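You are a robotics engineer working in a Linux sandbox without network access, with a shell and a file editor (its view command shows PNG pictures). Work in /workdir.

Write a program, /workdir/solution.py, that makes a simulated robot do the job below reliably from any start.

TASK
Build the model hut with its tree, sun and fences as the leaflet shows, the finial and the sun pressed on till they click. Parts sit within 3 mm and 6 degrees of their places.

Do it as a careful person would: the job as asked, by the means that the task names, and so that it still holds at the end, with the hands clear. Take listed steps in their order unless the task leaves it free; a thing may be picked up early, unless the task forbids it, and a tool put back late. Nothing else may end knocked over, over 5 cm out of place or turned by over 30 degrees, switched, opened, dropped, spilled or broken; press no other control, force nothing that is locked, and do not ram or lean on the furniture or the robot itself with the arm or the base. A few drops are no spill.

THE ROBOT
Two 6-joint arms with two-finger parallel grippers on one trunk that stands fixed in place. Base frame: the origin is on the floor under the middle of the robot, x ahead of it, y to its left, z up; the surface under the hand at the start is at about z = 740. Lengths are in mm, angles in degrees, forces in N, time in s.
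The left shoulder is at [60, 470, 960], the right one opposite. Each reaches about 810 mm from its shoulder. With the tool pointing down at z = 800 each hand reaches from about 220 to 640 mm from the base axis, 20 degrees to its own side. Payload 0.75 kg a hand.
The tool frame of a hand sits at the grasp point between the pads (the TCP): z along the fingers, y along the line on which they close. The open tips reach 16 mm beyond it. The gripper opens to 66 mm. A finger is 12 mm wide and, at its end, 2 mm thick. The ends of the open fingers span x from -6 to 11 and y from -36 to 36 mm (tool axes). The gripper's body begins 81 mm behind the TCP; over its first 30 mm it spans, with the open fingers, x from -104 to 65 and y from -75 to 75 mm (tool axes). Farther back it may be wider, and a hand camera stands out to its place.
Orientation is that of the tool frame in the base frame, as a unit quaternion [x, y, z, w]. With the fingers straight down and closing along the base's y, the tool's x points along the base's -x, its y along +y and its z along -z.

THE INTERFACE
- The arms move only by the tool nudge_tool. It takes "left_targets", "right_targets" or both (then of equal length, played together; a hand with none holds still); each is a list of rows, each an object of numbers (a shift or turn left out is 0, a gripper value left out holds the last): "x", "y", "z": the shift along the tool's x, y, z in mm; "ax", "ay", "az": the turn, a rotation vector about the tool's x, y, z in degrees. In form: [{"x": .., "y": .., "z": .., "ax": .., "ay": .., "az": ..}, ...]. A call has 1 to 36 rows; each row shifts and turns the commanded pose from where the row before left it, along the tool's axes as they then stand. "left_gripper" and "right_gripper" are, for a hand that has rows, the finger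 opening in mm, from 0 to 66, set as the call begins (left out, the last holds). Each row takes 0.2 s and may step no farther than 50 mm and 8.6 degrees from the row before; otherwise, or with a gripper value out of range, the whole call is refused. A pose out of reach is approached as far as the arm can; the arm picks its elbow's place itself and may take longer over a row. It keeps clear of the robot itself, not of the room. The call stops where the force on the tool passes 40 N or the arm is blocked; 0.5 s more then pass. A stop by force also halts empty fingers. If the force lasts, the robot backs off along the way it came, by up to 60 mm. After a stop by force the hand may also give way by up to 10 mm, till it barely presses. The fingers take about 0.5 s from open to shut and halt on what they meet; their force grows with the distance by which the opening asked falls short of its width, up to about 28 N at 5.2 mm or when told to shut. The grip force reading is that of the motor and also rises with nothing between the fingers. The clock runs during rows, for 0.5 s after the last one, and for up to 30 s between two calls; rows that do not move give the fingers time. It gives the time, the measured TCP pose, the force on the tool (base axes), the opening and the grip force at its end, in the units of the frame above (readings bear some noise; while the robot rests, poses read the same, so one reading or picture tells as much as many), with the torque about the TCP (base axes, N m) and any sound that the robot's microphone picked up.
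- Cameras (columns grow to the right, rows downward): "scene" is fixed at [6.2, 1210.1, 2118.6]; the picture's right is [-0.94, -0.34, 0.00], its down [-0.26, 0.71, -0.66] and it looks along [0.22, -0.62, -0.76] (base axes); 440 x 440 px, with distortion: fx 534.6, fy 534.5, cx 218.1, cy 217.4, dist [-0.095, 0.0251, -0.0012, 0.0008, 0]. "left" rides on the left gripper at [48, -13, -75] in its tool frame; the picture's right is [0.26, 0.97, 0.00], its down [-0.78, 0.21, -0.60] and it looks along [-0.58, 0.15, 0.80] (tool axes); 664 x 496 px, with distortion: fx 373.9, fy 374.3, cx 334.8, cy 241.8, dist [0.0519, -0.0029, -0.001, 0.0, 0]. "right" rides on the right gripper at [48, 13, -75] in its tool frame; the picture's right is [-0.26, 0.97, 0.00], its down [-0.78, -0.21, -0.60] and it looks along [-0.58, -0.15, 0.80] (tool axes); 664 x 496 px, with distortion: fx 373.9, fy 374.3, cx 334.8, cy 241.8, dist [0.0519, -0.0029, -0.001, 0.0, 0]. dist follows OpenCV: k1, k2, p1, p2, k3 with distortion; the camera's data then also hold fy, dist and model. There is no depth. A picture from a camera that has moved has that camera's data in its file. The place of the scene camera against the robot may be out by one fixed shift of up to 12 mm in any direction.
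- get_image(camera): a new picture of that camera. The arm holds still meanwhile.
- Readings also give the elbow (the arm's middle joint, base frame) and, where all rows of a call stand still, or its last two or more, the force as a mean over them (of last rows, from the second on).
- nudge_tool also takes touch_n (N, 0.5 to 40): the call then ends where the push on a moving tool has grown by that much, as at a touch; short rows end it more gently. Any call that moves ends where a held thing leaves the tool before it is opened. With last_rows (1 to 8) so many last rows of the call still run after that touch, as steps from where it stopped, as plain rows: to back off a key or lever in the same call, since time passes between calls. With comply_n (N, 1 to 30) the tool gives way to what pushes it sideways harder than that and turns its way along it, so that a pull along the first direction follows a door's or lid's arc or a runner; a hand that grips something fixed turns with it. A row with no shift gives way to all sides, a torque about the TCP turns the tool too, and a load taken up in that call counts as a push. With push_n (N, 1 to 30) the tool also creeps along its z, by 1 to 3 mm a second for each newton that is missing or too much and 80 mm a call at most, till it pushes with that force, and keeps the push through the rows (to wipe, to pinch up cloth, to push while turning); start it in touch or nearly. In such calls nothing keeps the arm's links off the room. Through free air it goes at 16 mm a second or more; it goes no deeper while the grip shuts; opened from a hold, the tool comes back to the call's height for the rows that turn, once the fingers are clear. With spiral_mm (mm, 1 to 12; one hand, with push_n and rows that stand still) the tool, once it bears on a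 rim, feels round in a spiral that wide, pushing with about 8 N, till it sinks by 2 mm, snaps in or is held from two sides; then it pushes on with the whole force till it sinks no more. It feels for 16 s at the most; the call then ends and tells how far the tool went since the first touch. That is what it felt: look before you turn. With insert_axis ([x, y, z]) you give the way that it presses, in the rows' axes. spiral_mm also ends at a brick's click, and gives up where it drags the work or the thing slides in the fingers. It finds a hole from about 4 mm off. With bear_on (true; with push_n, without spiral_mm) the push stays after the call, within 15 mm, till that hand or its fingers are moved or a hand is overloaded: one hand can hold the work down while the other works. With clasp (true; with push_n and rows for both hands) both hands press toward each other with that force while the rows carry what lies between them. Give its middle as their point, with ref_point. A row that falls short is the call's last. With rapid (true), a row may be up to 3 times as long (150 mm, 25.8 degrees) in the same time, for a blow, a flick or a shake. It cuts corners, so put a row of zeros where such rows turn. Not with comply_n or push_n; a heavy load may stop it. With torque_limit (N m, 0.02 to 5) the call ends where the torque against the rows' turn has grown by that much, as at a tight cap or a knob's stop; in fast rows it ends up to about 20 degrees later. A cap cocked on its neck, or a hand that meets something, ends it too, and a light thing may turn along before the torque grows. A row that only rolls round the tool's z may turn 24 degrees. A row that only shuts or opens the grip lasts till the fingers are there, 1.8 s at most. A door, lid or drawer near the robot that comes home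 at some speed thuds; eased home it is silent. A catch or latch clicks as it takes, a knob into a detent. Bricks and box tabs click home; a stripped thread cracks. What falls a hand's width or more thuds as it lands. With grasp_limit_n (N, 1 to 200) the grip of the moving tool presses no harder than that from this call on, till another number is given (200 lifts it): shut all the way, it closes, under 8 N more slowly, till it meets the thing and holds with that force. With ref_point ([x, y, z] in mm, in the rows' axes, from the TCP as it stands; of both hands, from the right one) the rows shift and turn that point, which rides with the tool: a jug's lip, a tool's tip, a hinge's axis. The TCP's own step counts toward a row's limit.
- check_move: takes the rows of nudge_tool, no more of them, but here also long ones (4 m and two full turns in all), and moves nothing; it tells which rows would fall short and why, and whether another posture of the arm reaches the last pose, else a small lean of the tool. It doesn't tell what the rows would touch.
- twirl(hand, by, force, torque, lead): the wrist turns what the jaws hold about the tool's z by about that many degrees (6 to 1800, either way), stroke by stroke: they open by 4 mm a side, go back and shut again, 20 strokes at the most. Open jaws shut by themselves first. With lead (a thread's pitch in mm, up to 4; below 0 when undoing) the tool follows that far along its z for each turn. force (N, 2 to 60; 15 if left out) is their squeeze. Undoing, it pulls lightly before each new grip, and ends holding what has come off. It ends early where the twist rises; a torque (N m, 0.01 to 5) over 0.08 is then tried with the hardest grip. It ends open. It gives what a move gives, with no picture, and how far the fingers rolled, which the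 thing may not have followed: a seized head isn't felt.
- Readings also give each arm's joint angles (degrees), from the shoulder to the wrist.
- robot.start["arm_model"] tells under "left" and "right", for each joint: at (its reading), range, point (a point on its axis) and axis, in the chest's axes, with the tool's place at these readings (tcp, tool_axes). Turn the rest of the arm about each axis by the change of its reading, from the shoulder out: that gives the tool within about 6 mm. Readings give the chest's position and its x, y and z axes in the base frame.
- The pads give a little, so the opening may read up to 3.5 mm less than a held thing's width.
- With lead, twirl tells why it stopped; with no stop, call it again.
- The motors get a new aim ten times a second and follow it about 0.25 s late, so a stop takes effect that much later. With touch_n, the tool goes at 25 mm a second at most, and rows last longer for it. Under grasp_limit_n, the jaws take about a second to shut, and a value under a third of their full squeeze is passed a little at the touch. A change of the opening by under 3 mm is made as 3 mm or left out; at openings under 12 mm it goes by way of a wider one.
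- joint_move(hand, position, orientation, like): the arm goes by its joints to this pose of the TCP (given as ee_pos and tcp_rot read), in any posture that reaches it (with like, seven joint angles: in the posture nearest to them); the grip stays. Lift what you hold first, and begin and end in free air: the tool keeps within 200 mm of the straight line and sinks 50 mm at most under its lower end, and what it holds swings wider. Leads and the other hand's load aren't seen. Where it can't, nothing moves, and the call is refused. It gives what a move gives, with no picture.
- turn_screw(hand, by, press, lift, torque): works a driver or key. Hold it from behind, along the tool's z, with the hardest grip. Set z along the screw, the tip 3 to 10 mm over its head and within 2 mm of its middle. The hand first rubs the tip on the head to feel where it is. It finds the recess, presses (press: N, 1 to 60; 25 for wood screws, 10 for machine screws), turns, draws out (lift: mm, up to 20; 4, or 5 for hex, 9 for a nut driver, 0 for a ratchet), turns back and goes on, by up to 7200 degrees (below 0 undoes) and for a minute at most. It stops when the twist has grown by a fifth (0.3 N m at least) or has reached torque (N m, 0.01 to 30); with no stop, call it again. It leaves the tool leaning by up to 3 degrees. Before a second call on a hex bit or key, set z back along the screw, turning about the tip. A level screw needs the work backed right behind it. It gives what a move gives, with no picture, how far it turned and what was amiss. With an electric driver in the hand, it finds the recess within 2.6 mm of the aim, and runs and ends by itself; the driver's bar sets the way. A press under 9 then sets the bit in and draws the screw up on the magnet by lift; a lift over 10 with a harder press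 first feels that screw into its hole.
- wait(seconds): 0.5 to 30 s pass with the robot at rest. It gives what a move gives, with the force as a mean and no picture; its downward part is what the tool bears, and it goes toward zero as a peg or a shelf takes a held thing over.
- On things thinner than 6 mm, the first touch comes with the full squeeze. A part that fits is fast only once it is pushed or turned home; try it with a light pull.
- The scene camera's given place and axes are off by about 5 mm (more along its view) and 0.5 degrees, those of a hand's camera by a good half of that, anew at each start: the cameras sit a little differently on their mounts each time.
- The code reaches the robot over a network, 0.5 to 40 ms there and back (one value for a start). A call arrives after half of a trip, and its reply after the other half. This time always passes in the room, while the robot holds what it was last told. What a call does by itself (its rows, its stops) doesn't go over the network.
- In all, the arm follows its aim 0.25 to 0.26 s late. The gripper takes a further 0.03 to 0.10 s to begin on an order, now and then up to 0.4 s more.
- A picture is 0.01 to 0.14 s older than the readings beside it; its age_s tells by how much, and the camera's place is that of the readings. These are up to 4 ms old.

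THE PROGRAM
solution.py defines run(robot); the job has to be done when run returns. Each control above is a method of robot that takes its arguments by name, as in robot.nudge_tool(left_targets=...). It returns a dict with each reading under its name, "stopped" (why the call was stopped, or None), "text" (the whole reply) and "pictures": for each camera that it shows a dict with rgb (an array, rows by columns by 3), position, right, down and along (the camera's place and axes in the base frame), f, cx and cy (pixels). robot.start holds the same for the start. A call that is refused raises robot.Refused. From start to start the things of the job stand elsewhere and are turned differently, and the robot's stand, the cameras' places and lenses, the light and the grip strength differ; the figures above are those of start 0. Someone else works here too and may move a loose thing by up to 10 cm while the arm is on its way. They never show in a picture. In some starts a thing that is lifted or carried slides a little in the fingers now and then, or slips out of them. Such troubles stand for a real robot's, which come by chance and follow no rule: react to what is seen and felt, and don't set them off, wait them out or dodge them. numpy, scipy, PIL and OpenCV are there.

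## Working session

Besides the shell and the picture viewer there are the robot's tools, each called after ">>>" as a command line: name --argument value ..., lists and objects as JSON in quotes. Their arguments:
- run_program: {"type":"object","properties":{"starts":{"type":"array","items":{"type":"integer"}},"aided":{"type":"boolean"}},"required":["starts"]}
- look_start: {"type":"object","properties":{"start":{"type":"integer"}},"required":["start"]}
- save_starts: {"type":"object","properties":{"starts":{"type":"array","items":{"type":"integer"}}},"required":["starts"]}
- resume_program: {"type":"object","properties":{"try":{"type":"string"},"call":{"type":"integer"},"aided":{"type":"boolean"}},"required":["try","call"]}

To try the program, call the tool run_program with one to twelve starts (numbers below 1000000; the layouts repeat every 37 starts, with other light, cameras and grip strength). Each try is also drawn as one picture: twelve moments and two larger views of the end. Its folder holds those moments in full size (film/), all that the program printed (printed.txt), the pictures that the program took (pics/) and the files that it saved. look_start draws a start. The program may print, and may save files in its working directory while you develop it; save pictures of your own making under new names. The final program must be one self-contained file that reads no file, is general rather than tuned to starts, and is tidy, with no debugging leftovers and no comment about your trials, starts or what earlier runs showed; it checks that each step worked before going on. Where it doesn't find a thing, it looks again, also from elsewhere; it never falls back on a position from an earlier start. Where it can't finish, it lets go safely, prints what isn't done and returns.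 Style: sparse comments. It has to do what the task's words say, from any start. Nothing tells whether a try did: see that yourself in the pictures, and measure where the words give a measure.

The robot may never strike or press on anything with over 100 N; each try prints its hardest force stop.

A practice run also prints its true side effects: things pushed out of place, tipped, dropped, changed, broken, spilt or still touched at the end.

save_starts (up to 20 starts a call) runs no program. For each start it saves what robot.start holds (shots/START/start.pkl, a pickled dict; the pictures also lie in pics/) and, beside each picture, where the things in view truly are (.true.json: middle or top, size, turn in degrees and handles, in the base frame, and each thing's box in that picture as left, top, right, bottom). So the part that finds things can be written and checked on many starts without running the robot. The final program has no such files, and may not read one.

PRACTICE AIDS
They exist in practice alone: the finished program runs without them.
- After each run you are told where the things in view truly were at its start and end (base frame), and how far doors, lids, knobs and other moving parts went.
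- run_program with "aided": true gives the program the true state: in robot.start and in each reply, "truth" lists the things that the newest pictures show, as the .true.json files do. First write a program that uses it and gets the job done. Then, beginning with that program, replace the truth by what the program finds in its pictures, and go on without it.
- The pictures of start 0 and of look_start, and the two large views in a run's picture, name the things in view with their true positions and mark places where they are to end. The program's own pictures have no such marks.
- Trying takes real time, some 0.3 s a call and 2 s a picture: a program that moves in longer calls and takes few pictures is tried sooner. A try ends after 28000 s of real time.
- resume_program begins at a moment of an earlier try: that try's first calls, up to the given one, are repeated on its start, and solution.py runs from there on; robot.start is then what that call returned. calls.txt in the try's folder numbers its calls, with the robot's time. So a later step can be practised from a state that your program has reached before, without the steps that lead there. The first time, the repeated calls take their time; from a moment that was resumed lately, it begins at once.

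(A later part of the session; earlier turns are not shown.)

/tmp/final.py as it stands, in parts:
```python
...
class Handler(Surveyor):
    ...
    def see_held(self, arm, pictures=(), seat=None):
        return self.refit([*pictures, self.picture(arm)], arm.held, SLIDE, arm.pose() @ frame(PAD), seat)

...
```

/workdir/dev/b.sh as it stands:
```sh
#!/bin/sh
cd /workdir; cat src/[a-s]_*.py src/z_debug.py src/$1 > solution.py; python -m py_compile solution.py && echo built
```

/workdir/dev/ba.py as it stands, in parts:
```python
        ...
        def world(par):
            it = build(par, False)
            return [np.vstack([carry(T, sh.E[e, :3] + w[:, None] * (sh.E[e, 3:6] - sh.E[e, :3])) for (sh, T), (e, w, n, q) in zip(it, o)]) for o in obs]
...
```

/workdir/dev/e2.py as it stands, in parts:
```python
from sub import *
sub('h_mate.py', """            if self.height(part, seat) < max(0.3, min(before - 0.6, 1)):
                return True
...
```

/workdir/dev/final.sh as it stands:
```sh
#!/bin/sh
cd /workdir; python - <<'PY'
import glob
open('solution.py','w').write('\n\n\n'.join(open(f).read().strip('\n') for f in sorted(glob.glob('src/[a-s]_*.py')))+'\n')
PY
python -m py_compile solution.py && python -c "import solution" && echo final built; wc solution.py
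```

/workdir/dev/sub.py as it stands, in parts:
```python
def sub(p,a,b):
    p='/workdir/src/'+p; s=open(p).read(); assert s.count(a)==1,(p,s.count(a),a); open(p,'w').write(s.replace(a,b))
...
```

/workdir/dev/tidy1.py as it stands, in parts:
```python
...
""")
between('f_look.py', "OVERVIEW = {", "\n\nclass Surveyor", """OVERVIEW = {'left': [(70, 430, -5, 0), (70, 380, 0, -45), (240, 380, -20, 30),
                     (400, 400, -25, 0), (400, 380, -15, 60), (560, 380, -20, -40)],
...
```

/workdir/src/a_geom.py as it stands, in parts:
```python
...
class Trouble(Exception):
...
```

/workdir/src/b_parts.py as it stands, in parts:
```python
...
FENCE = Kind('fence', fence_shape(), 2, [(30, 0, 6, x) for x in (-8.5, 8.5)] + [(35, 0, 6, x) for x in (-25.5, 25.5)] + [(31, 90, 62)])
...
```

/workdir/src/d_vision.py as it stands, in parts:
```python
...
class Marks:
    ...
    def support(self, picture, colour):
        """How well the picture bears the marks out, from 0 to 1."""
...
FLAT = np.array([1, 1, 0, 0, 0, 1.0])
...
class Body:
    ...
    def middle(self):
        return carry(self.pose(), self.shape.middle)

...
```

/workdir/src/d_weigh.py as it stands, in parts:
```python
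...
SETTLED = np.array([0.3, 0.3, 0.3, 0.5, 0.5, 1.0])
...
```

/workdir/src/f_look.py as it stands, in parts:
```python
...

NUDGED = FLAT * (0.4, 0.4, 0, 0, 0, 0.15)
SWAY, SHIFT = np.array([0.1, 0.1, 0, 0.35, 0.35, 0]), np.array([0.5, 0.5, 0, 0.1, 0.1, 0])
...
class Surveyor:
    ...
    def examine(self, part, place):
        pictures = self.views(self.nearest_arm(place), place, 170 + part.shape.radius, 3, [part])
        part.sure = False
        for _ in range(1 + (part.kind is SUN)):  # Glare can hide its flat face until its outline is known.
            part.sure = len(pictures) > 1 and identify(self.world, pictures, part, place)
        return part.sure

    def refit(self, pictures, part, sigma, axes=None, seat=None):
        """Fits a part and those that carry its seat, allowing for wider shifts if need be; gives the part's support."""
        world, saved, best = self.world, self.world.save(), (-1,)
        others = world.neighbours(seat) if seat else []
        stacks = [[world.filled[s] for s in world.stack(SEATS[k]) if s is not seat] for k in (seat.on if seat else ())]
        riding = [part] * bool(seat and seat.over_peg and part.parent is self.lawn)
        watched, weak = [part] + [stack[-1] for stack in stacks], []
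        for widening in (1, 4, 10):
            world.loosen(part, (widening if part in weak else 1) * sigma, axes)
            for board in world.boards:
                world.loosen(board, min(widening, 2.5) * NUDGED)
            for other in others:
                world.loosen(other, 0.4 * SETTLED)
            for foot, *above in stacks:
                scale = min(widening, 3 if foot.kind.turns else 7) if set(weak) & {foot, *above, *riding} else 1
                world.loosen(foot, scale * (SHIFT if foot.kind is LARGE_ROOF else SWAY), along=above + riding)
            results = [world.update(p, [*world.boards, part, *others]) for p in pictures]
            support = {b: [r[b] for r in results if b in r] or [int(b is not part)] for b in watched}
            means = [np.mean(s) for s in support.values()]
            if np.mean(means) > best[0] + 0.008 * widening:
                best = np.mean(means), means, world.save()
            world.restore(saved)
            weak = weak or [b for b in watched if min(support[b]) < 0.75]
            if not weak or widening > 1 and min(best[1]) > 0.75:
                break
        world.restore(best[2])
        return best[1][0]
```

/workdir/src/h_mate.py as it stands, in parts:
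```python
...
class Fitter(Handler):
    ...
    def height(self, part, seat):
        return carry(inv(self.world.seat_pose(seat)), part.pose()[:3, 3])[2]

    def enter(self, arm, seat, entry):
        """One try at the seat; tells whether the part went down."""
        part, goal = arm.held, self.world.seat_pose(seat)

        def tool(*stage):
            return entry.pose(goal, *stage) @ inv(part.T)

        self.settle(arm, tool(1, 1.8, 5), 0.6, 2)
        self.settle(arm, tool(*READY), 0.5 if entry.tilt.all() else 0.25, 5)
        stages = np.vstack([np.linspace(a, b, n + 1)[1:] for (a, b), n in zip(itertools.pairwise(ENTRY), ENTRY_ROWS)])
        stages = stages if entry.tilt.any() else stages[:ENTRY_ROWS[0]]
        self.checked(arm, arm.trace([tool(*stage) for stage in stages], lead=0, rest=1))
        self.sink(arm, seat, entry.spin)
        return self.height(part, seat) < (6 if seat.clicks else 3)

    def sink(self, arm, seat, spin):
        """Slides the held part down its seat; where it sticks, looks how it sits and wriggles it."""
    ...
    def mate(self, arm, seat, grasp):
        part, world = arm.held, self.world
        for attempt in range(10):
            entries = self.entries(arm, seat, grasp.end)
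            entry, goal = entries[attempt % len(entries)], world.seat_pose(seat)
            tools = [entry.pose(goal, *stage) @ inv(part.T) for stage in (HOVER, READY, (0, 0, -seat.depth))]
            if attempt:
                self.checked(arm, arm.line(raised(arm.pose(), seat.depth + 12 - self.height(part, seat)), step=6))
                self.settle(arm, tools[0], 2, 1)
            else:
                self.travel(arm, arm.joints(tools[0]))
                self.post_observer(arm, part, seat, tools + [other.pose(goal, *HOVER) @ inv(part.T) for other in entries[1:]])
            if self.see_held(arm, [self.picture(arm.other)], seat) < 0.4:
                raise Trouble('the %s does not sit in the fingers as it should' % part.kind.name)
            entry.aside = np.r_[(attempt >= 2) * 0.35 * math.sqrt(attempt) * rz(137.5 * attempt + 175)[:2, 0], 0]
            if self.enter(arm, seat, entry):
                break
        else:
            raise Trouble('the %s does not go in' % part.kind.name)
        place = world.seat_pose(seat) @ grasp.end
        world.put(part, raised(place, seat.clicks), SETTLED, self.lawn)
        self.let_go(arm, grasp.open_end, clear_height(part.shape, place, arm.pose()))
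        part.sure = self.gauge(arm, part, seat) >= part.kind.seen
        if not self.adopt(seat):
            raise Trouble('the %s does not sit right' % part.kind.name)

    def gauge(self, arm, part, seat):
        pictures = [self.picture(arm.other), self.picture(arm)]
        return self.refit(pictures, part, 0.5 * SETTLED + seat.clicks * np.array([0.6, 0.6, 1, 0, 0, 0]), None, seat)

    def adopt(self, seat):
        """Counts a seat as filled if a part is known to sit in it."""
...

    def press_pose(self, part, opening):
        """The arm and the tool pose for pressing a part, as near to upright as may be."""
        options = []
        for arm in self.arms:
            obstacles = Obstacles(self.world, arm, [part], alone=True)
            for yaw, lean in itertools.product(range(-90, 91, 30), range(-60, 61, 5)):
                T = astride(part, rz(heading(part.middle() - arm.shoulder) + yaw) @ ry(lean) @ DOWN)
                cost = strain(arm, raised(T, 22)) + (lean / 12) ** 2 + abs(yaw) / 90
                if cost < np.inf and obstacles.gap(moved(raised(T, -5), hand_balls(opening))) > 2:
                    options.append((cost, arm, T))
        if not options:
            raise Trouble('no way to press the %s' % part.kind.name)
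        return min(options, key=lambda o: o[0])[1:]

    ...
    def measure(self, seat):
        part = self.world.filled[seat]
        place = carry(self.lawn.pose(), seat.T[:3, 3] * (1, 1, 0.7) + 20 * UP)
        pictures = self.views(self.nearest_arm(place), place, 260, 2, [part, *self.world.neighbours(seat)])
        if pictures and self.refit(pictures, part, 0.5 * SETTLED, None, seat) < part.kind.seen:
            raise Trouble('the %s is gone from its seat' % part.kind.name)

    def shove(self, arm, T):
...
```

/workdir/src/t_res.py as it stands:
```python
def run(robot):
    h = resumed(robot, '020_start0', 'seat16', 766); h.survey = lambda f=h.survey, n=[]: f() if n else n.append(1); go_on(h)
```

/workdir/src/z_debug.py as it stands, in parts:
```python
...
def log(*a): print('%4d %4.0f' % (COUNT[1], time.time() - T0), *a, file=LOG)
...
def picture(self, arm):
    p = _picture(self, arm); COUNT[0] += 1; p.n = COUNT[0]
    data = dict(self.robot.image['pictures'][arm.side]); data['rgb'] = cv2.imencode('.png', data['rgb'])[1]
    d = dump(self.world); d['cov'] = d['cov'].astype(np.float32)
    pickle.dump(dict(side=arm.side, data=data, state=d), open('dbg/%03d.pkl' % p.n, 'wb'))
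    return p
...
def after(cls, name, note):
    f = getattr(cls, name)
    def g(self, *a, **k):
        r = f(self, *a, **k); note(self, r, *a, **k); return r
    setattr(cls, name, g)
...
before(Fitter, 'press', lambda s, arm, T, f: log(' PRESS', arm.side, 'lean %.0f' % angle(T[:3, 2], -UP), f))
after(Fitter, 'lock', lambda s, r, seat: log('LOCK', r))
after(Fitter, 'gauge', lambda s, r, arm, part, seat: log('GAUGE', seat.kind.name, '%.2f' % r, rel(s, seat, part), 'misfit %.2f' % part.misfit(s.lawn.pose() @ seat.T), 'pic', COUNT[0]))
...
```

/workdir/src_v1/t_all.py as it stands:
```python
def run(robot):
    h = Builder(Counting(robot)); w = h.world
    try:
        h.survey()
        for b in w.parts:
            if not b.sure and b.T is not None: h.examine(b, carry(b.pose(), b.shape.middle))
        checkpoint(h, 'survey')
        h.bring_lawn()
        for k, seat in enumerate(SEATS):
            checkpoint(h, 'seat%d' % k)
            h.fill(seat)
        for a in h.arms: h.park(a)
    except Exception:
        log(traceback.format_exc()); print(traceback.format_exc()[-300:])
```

View /workdir/v/a.png

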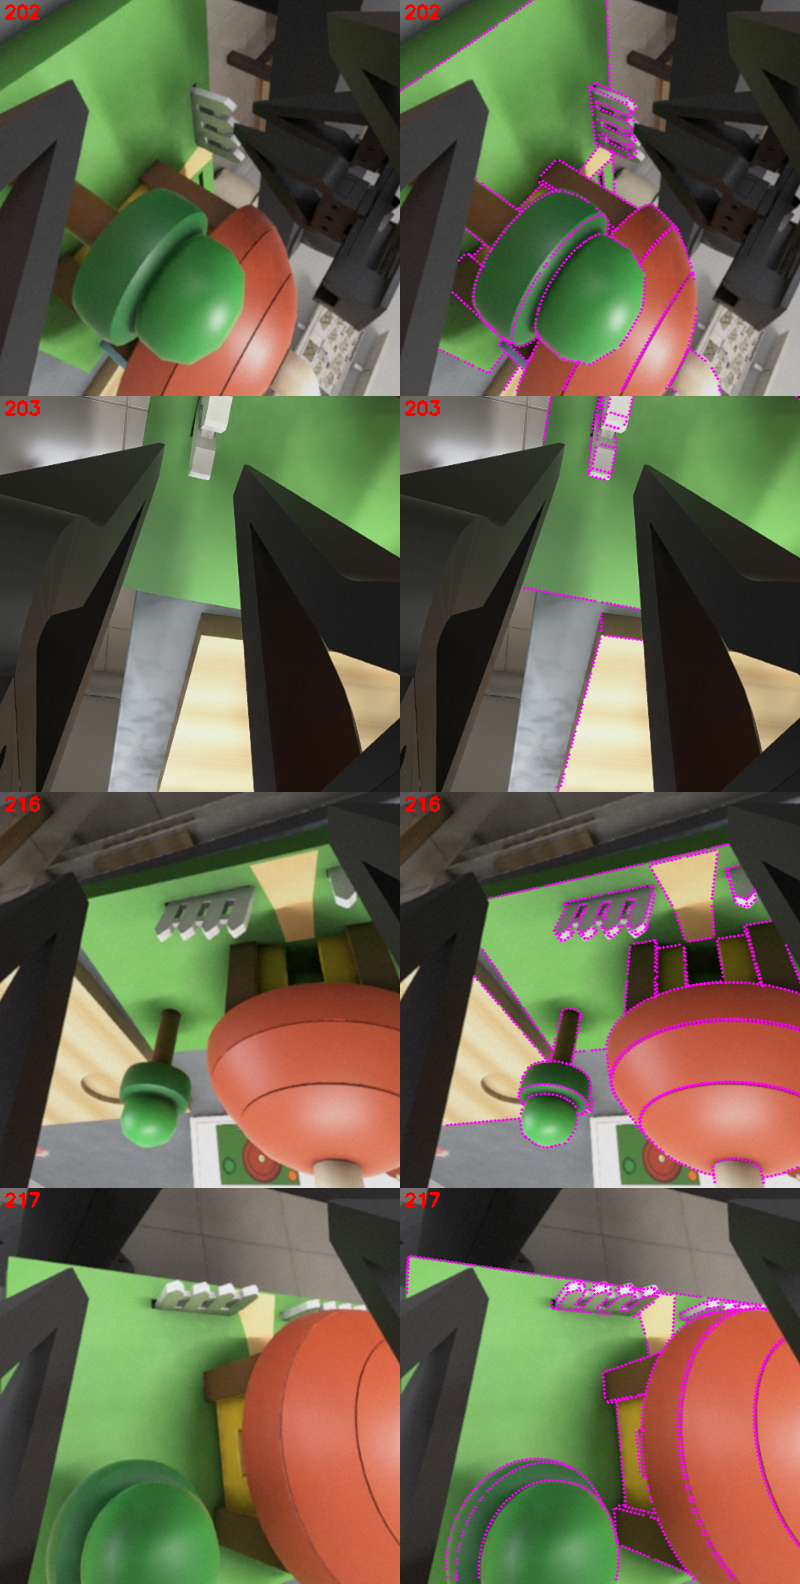

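```bash
cd /workdir/dev; cat > e3.py <<'EOF'
from sub import *
sub('h_mate.py', """        self.sink(arm, seat, entry.spin)
        return""", """        self.sink(arm, seat, entry.spin)
        if part.kind is FENCE and self.height(part, seat) < 3:  # With one end on the rim it turns in the fingers unfelt.
            self.see_held(arm, [self.picture(arm.other)], seat)
        return""")
sub('h_mate.py', """        part.sure = self.gauge(arm, part, seat) >= part.kind.seen
        if not self.adopt(seat):
            raise Trouble('the %s does not sit right' % part.kind.name)
""", """        support = self.gauge(arm, part, seat)
        part.sure = support >= part.kind.seen
        if not self.adopt(seat) or part.kind.turns and support < CLEARLY and not self.recheck(seat):
            raise Trouble('the %s does not sit right' % part.kind.name)
""")
sub('h_mate.py', """    def press_pose(self""", """    def recheck(self, seat):
        \"\"\"Finds the pose of a seated part afresh; tells whether the seat still counts as filled.\"\"\"
        part = self.world.filled[seat]
        if self.examine(part, part.middle()):
            del self.world.filled[seat]
        part.sure = True
        return self.adopt(seat)

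    def press_pose(self""")
sub('h_mate.py', """        if pictures and self.refit(pictures, part, 0.5 * SETTLED, None, seat) < part.kind.seen:
            raise Trouble('the %s is gone from its seat' % part.kind.name)
""", """        support = self.refit(pictures, part, 0.5 * SETTLED, None, seat) if pictures else 1
        doubtful = part.kind.turns and (support < CLEARLY or self.height(part, seat) > 1.5)
        if not (self.recheck(seat) if doubtful else support >= part.kind.seen):
            raise Trouble('the %s does not sit right' % part.kind.name)
""")
sub('f_look.py', "NUDGED = FLAT", "CLEARLY = 0.75\nNUDGED = FLAT")
sub('f_look.py', "if min(support[b]) < 0.75]", "if min(support[b]) < CLEARLY]")
sub('f_look.py', "min(best[1]) > 0.75:", "min(best[1]) > CLEARLY:")
sub('z_debug.py', "after(Fitter, 'lock',", "after(Fitter, 'recheck', lambda s, r, seat: log('RECHECK', seat.kind.name, r))\nafter(Fitter, 'lock',")
EOF
PYTHONPATH=. python e3.py; cd ..; echo "def run(robot): go_on(resumed(robot,'037_start44',810))" > src/t_res.py; dev/b.sh t_res.py; grep -h "^.* pic .*fen" runs/03[067]_start*/log.txt | wc -l; for r in runs/03[067]_start*; do grep -B2 'MEASURE fence' $r/log.txt | grep -o 'fen:[0-9]*' | tr '\n' ' '; echo; done
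```

```text
built
421
fen:84 fen:81 fen:87 fen:91 
fen:87 fen:89 fen:95 fen:84 
fen:89 fen:66 fen:83 fen:73 
fen:82 fen:79 fen:94 fen:70 
fen:79 fen:88 fen:85 fen:71 
fen:80 fen:86 fen:87 fen:88 
fen:83 fen:89 fen:85 fen:99 
fen:85 fen:86 fen:83 fen:90 
fen:81 fen:87 fen:94 fen:92 
fen:93 fen:84 fen:87 fen:91 
fen:86 fen:90 fen:93 fen:81 
fen:80 fen:85 fen:81 fen:82 
fen:83 fen:91 fen:93 fen:90 
fen:83 fen:74 fen:81 fen:79 
fen:83 fen:74 fen:89 fen:82 
fen:84 fen:78 fen:86 fen:84 
fen:92 fen:82 fen:85 fen:78 
fen:93 fen:85 fen:83 fen:86 
```

>>> resume_program --try "037_start44" --call 810

```text
start 44: the program ran to its end; ended at 1759 s after 136 calls; force stops 0; side effects: none; picture: runs/038_start44/film.png
truly, at the start (base frame, mm): model lawn middle [521.0, 18.0, 753.0], turned -93.0 degrees; grooved corner post middle [340.0, 450.0, 789.0], turned -80.0 degrees; grooved corner post middle [350.0, 395.0, 789.0], turned -80.0 degrees; grooved corner post middle [360.0, 340.0, 789.0], turned -80.0 degrees; grooved corner post middle [370.0, 285.0, 789.0], turned -80.0 degrees; door wall middle [481.0, 446.0, 783.0], turned -80.0 degrees; window wall middle [500.0, 338.0, 783.0], turned -80.0 degrees; plain wall middle [555.0, 460.0, 783.0], turned -80.0 degrees; plain wall middle [574.0, 351.0, 783.0], turned -80.0 degrees; picket fence middle [410.0, 434.0, 770.0], turned -80.0 degrees; picket fence middle [430.0, 325.0, 770.0], turned -80.0 degrees; large roof tier middle [538.0, -240.0, 772.0], turned -89.0 degrees; medium roof tier middle [384.0, -236.0, 776.0], turned -89.0 degrees; small roof tier middle [366.0, -425.0, 773.0], turned 168.0 degrees; tree trunk middle [459.0, -388.0, 801.0], turned -89.0 degrees; large tree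 crown middle [517.0, -374.0, 769.0], turned -89.0 degrees
truly, at the end (base frame, mm): model lawn middle [370.0, 15.0, 753.0], turned -93.0 degrees; grooved corner post middle [345.0, -4.0, 795.0], turned -3.0 degrees; grooved corner post middle [349.0, 81.0, 795.0], turned -93.0 degrees; grooved corner post middle [434.0, 76.0, 795.0], turned 177.0 degrees; door wall middle [347.0, 38.0, 801.0], turned -93.0 degrees; window wall middle [388.0, -5.0, 801.0], turned 177.0 degrees; plain wall middle [392.0, 78.0, 801.0], turned -4.0 degrees; picket fence middle [294.0, 98.0, 778.0], turned -93.0 degrees; picket fence middle [288.0, -14.0, 778.0], turned -93.0 degrees; large roof tier middle [389.0, 37.0, 850.0], turned -49.0 degrees; medium roof tier middle [389.0, 37.0, 875.0], turned -32.0 degrees; small roof tier middle [389.0, 36.0, 897.0], turned -47.0 degrees; sun pole middle [449.0, 140.0, 829.0], turned -108.0 degrees; roof finial middle [389.0, 36.0, 912.0], turned 12.0 degrees; wooden sun middle [449.0, 140.0, 909.0], turned 119.0 degrees; hut wall board middle [461.0, 387.0, 749.0], turned -80.0 degrees
Looking again: the fence does not sit right.
The model is built.
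```

```bash
cd /workdir; grep -v '   pic\|    at' runs/038_start44/log.txt | cut -c1-200
```

```text
 811  988    CHECKPOINT seat18 call 811
 811  988 TAKE fence left cost 1.5 lean 10 [-8.5  0.  30. ] 6 22 22 from [415.  432.3 748. ] yaw 99 tilt 0.0 to [295.  97. 756.] pic 1
 820  998  closed 4.6 27.9 [-0.53  0.   -1.45  0.   -0.08  0.  ]
 822 1000  held 4.6 [-1.89 -0.11 -0.17 -0.51  0.15  0.12]
 826 1014  sight 0.89 hold [  2.38   0.1  -38.  ] rel [-2.28  6.86 38.88 12.85  2.58  0.05] seat [0. 0. 0.] pic 4
 837 1031  sight 0.90 hold [  2.9    0.05 -38.07] rel [-0.07 -0.43  0.53  0.13 -1.58 -0.13] seat [0. 0. 0.] pic 6
 837 1031  ENTER fen True [ 1. -1.] [ 2.5 12. ] [-0.07 -0.43  0.53  0.13 -1.58 -0.13]
 841 1036 GAUGE fence 0.87 [-0.06 -0.28 -0.2   0.12 -0.21  0.03] misfit 0.14 pic 8
 846 1047 MEASURE finial [ 0.08 -0.53] [-0.19 -0.5 ] [0.21 0.08] [ 0.15 -0.24] pic 10
 851 1056 MEASURE small crown [0.01 0.35] [-0.38  0.72] [-0.07  0.59] pic 12
 856 1065 MEASURE sun [-0.43  0.86] [-0.3   0.43] pic 14
 867 1089 EXAMINE fence True [289. -15. 784.] [289.4 -10.8 761.9] yaw -94 tilt 9.6 pic 19
 867 1089 RECHECK fence False
 867 1089 TROUBLE the fence does not sit right | measure < inspect pic 19
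 867 1089    CHECKPOINT trouble2 call 867
 867 1089 SURVEY 3 pic 20
 891 1118    CHECKPOINT seat17 call 891
 891 1119 TAKE fence right cost 1.6 lean 10 [-8.5  0.  30. ] 6 22 22 from [289.1 -10.7 761.9] yaw -94 tilt 9.6 to [288. -15. 756.] pic 31
 898 1127  closed 4.6 27.8 [-0.81  0.   -0.09  0.   -0.1   0.  ]
 900 1130  held 4.6 [-1.32 -0.38  0.88 -1.12 -0.86  0.2 ]
 904 1138  sight 0.90 hold [  2.48   0.18 -38.65] rel [-1.29  1.17 34.43 12.47  2.27 -0.05] seat [0. 0. 0.] pic 34
 916 1154  sight 0.87 hold [  2.25   0.19 -38.54] rel [-0.6  -0.34 -0.01  0.07  0.2   0.21] seat [0. 0. 0.] pic 36
 916 1154  ENTER fen True [ 1. -1.] [ 2.5 12. ] [-0.6  -0.34 -0.01  0.07  0.2   0.21]
 920 1158 GAUGE fence 0.84 [-0.07 -0.09  0.16 -0.1  -0.13  0.05] misfit 0.07 pic 38
 925 1167 MEASURE finial [ 0.   -0.58] [-0.24 -0.59] [ 0.17 -0.01] [ 0.14 -0.33] pic 40
 930 1175 MEASURE small crown [0.02 0.22] [-0.35  0.45] [-0.08  0.42] pic 42
 935 1183 MEASURE sun [-0.35  0.85] [-0.18  0.46] pic 44
 940 1191 MEASURE fence [-0.16 -0.03] pic 46
 945 1199 MEASURE fence [-0.25 -0.26] pic 48
 945 1199 INSPECT pos:0.11 pos:0.15 pos:0.10 pos:0.08 pw:0.31 pw:0.24 dw:0.22 ww:0.38 lr:0.42 mr:0.47 sr:0.31 fin:0.35 pol:0.42 tru:0.12 lc:0.24 sc:0.22 sun:0.49 fen:0.12 fen:0.11
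```

```bash
cd /workdir; dev/final.sh; cp solution.py final_038.py; dev/b.sh t_all.py
```

```text
final built
  2361  14809 116392 solution.py
built
```

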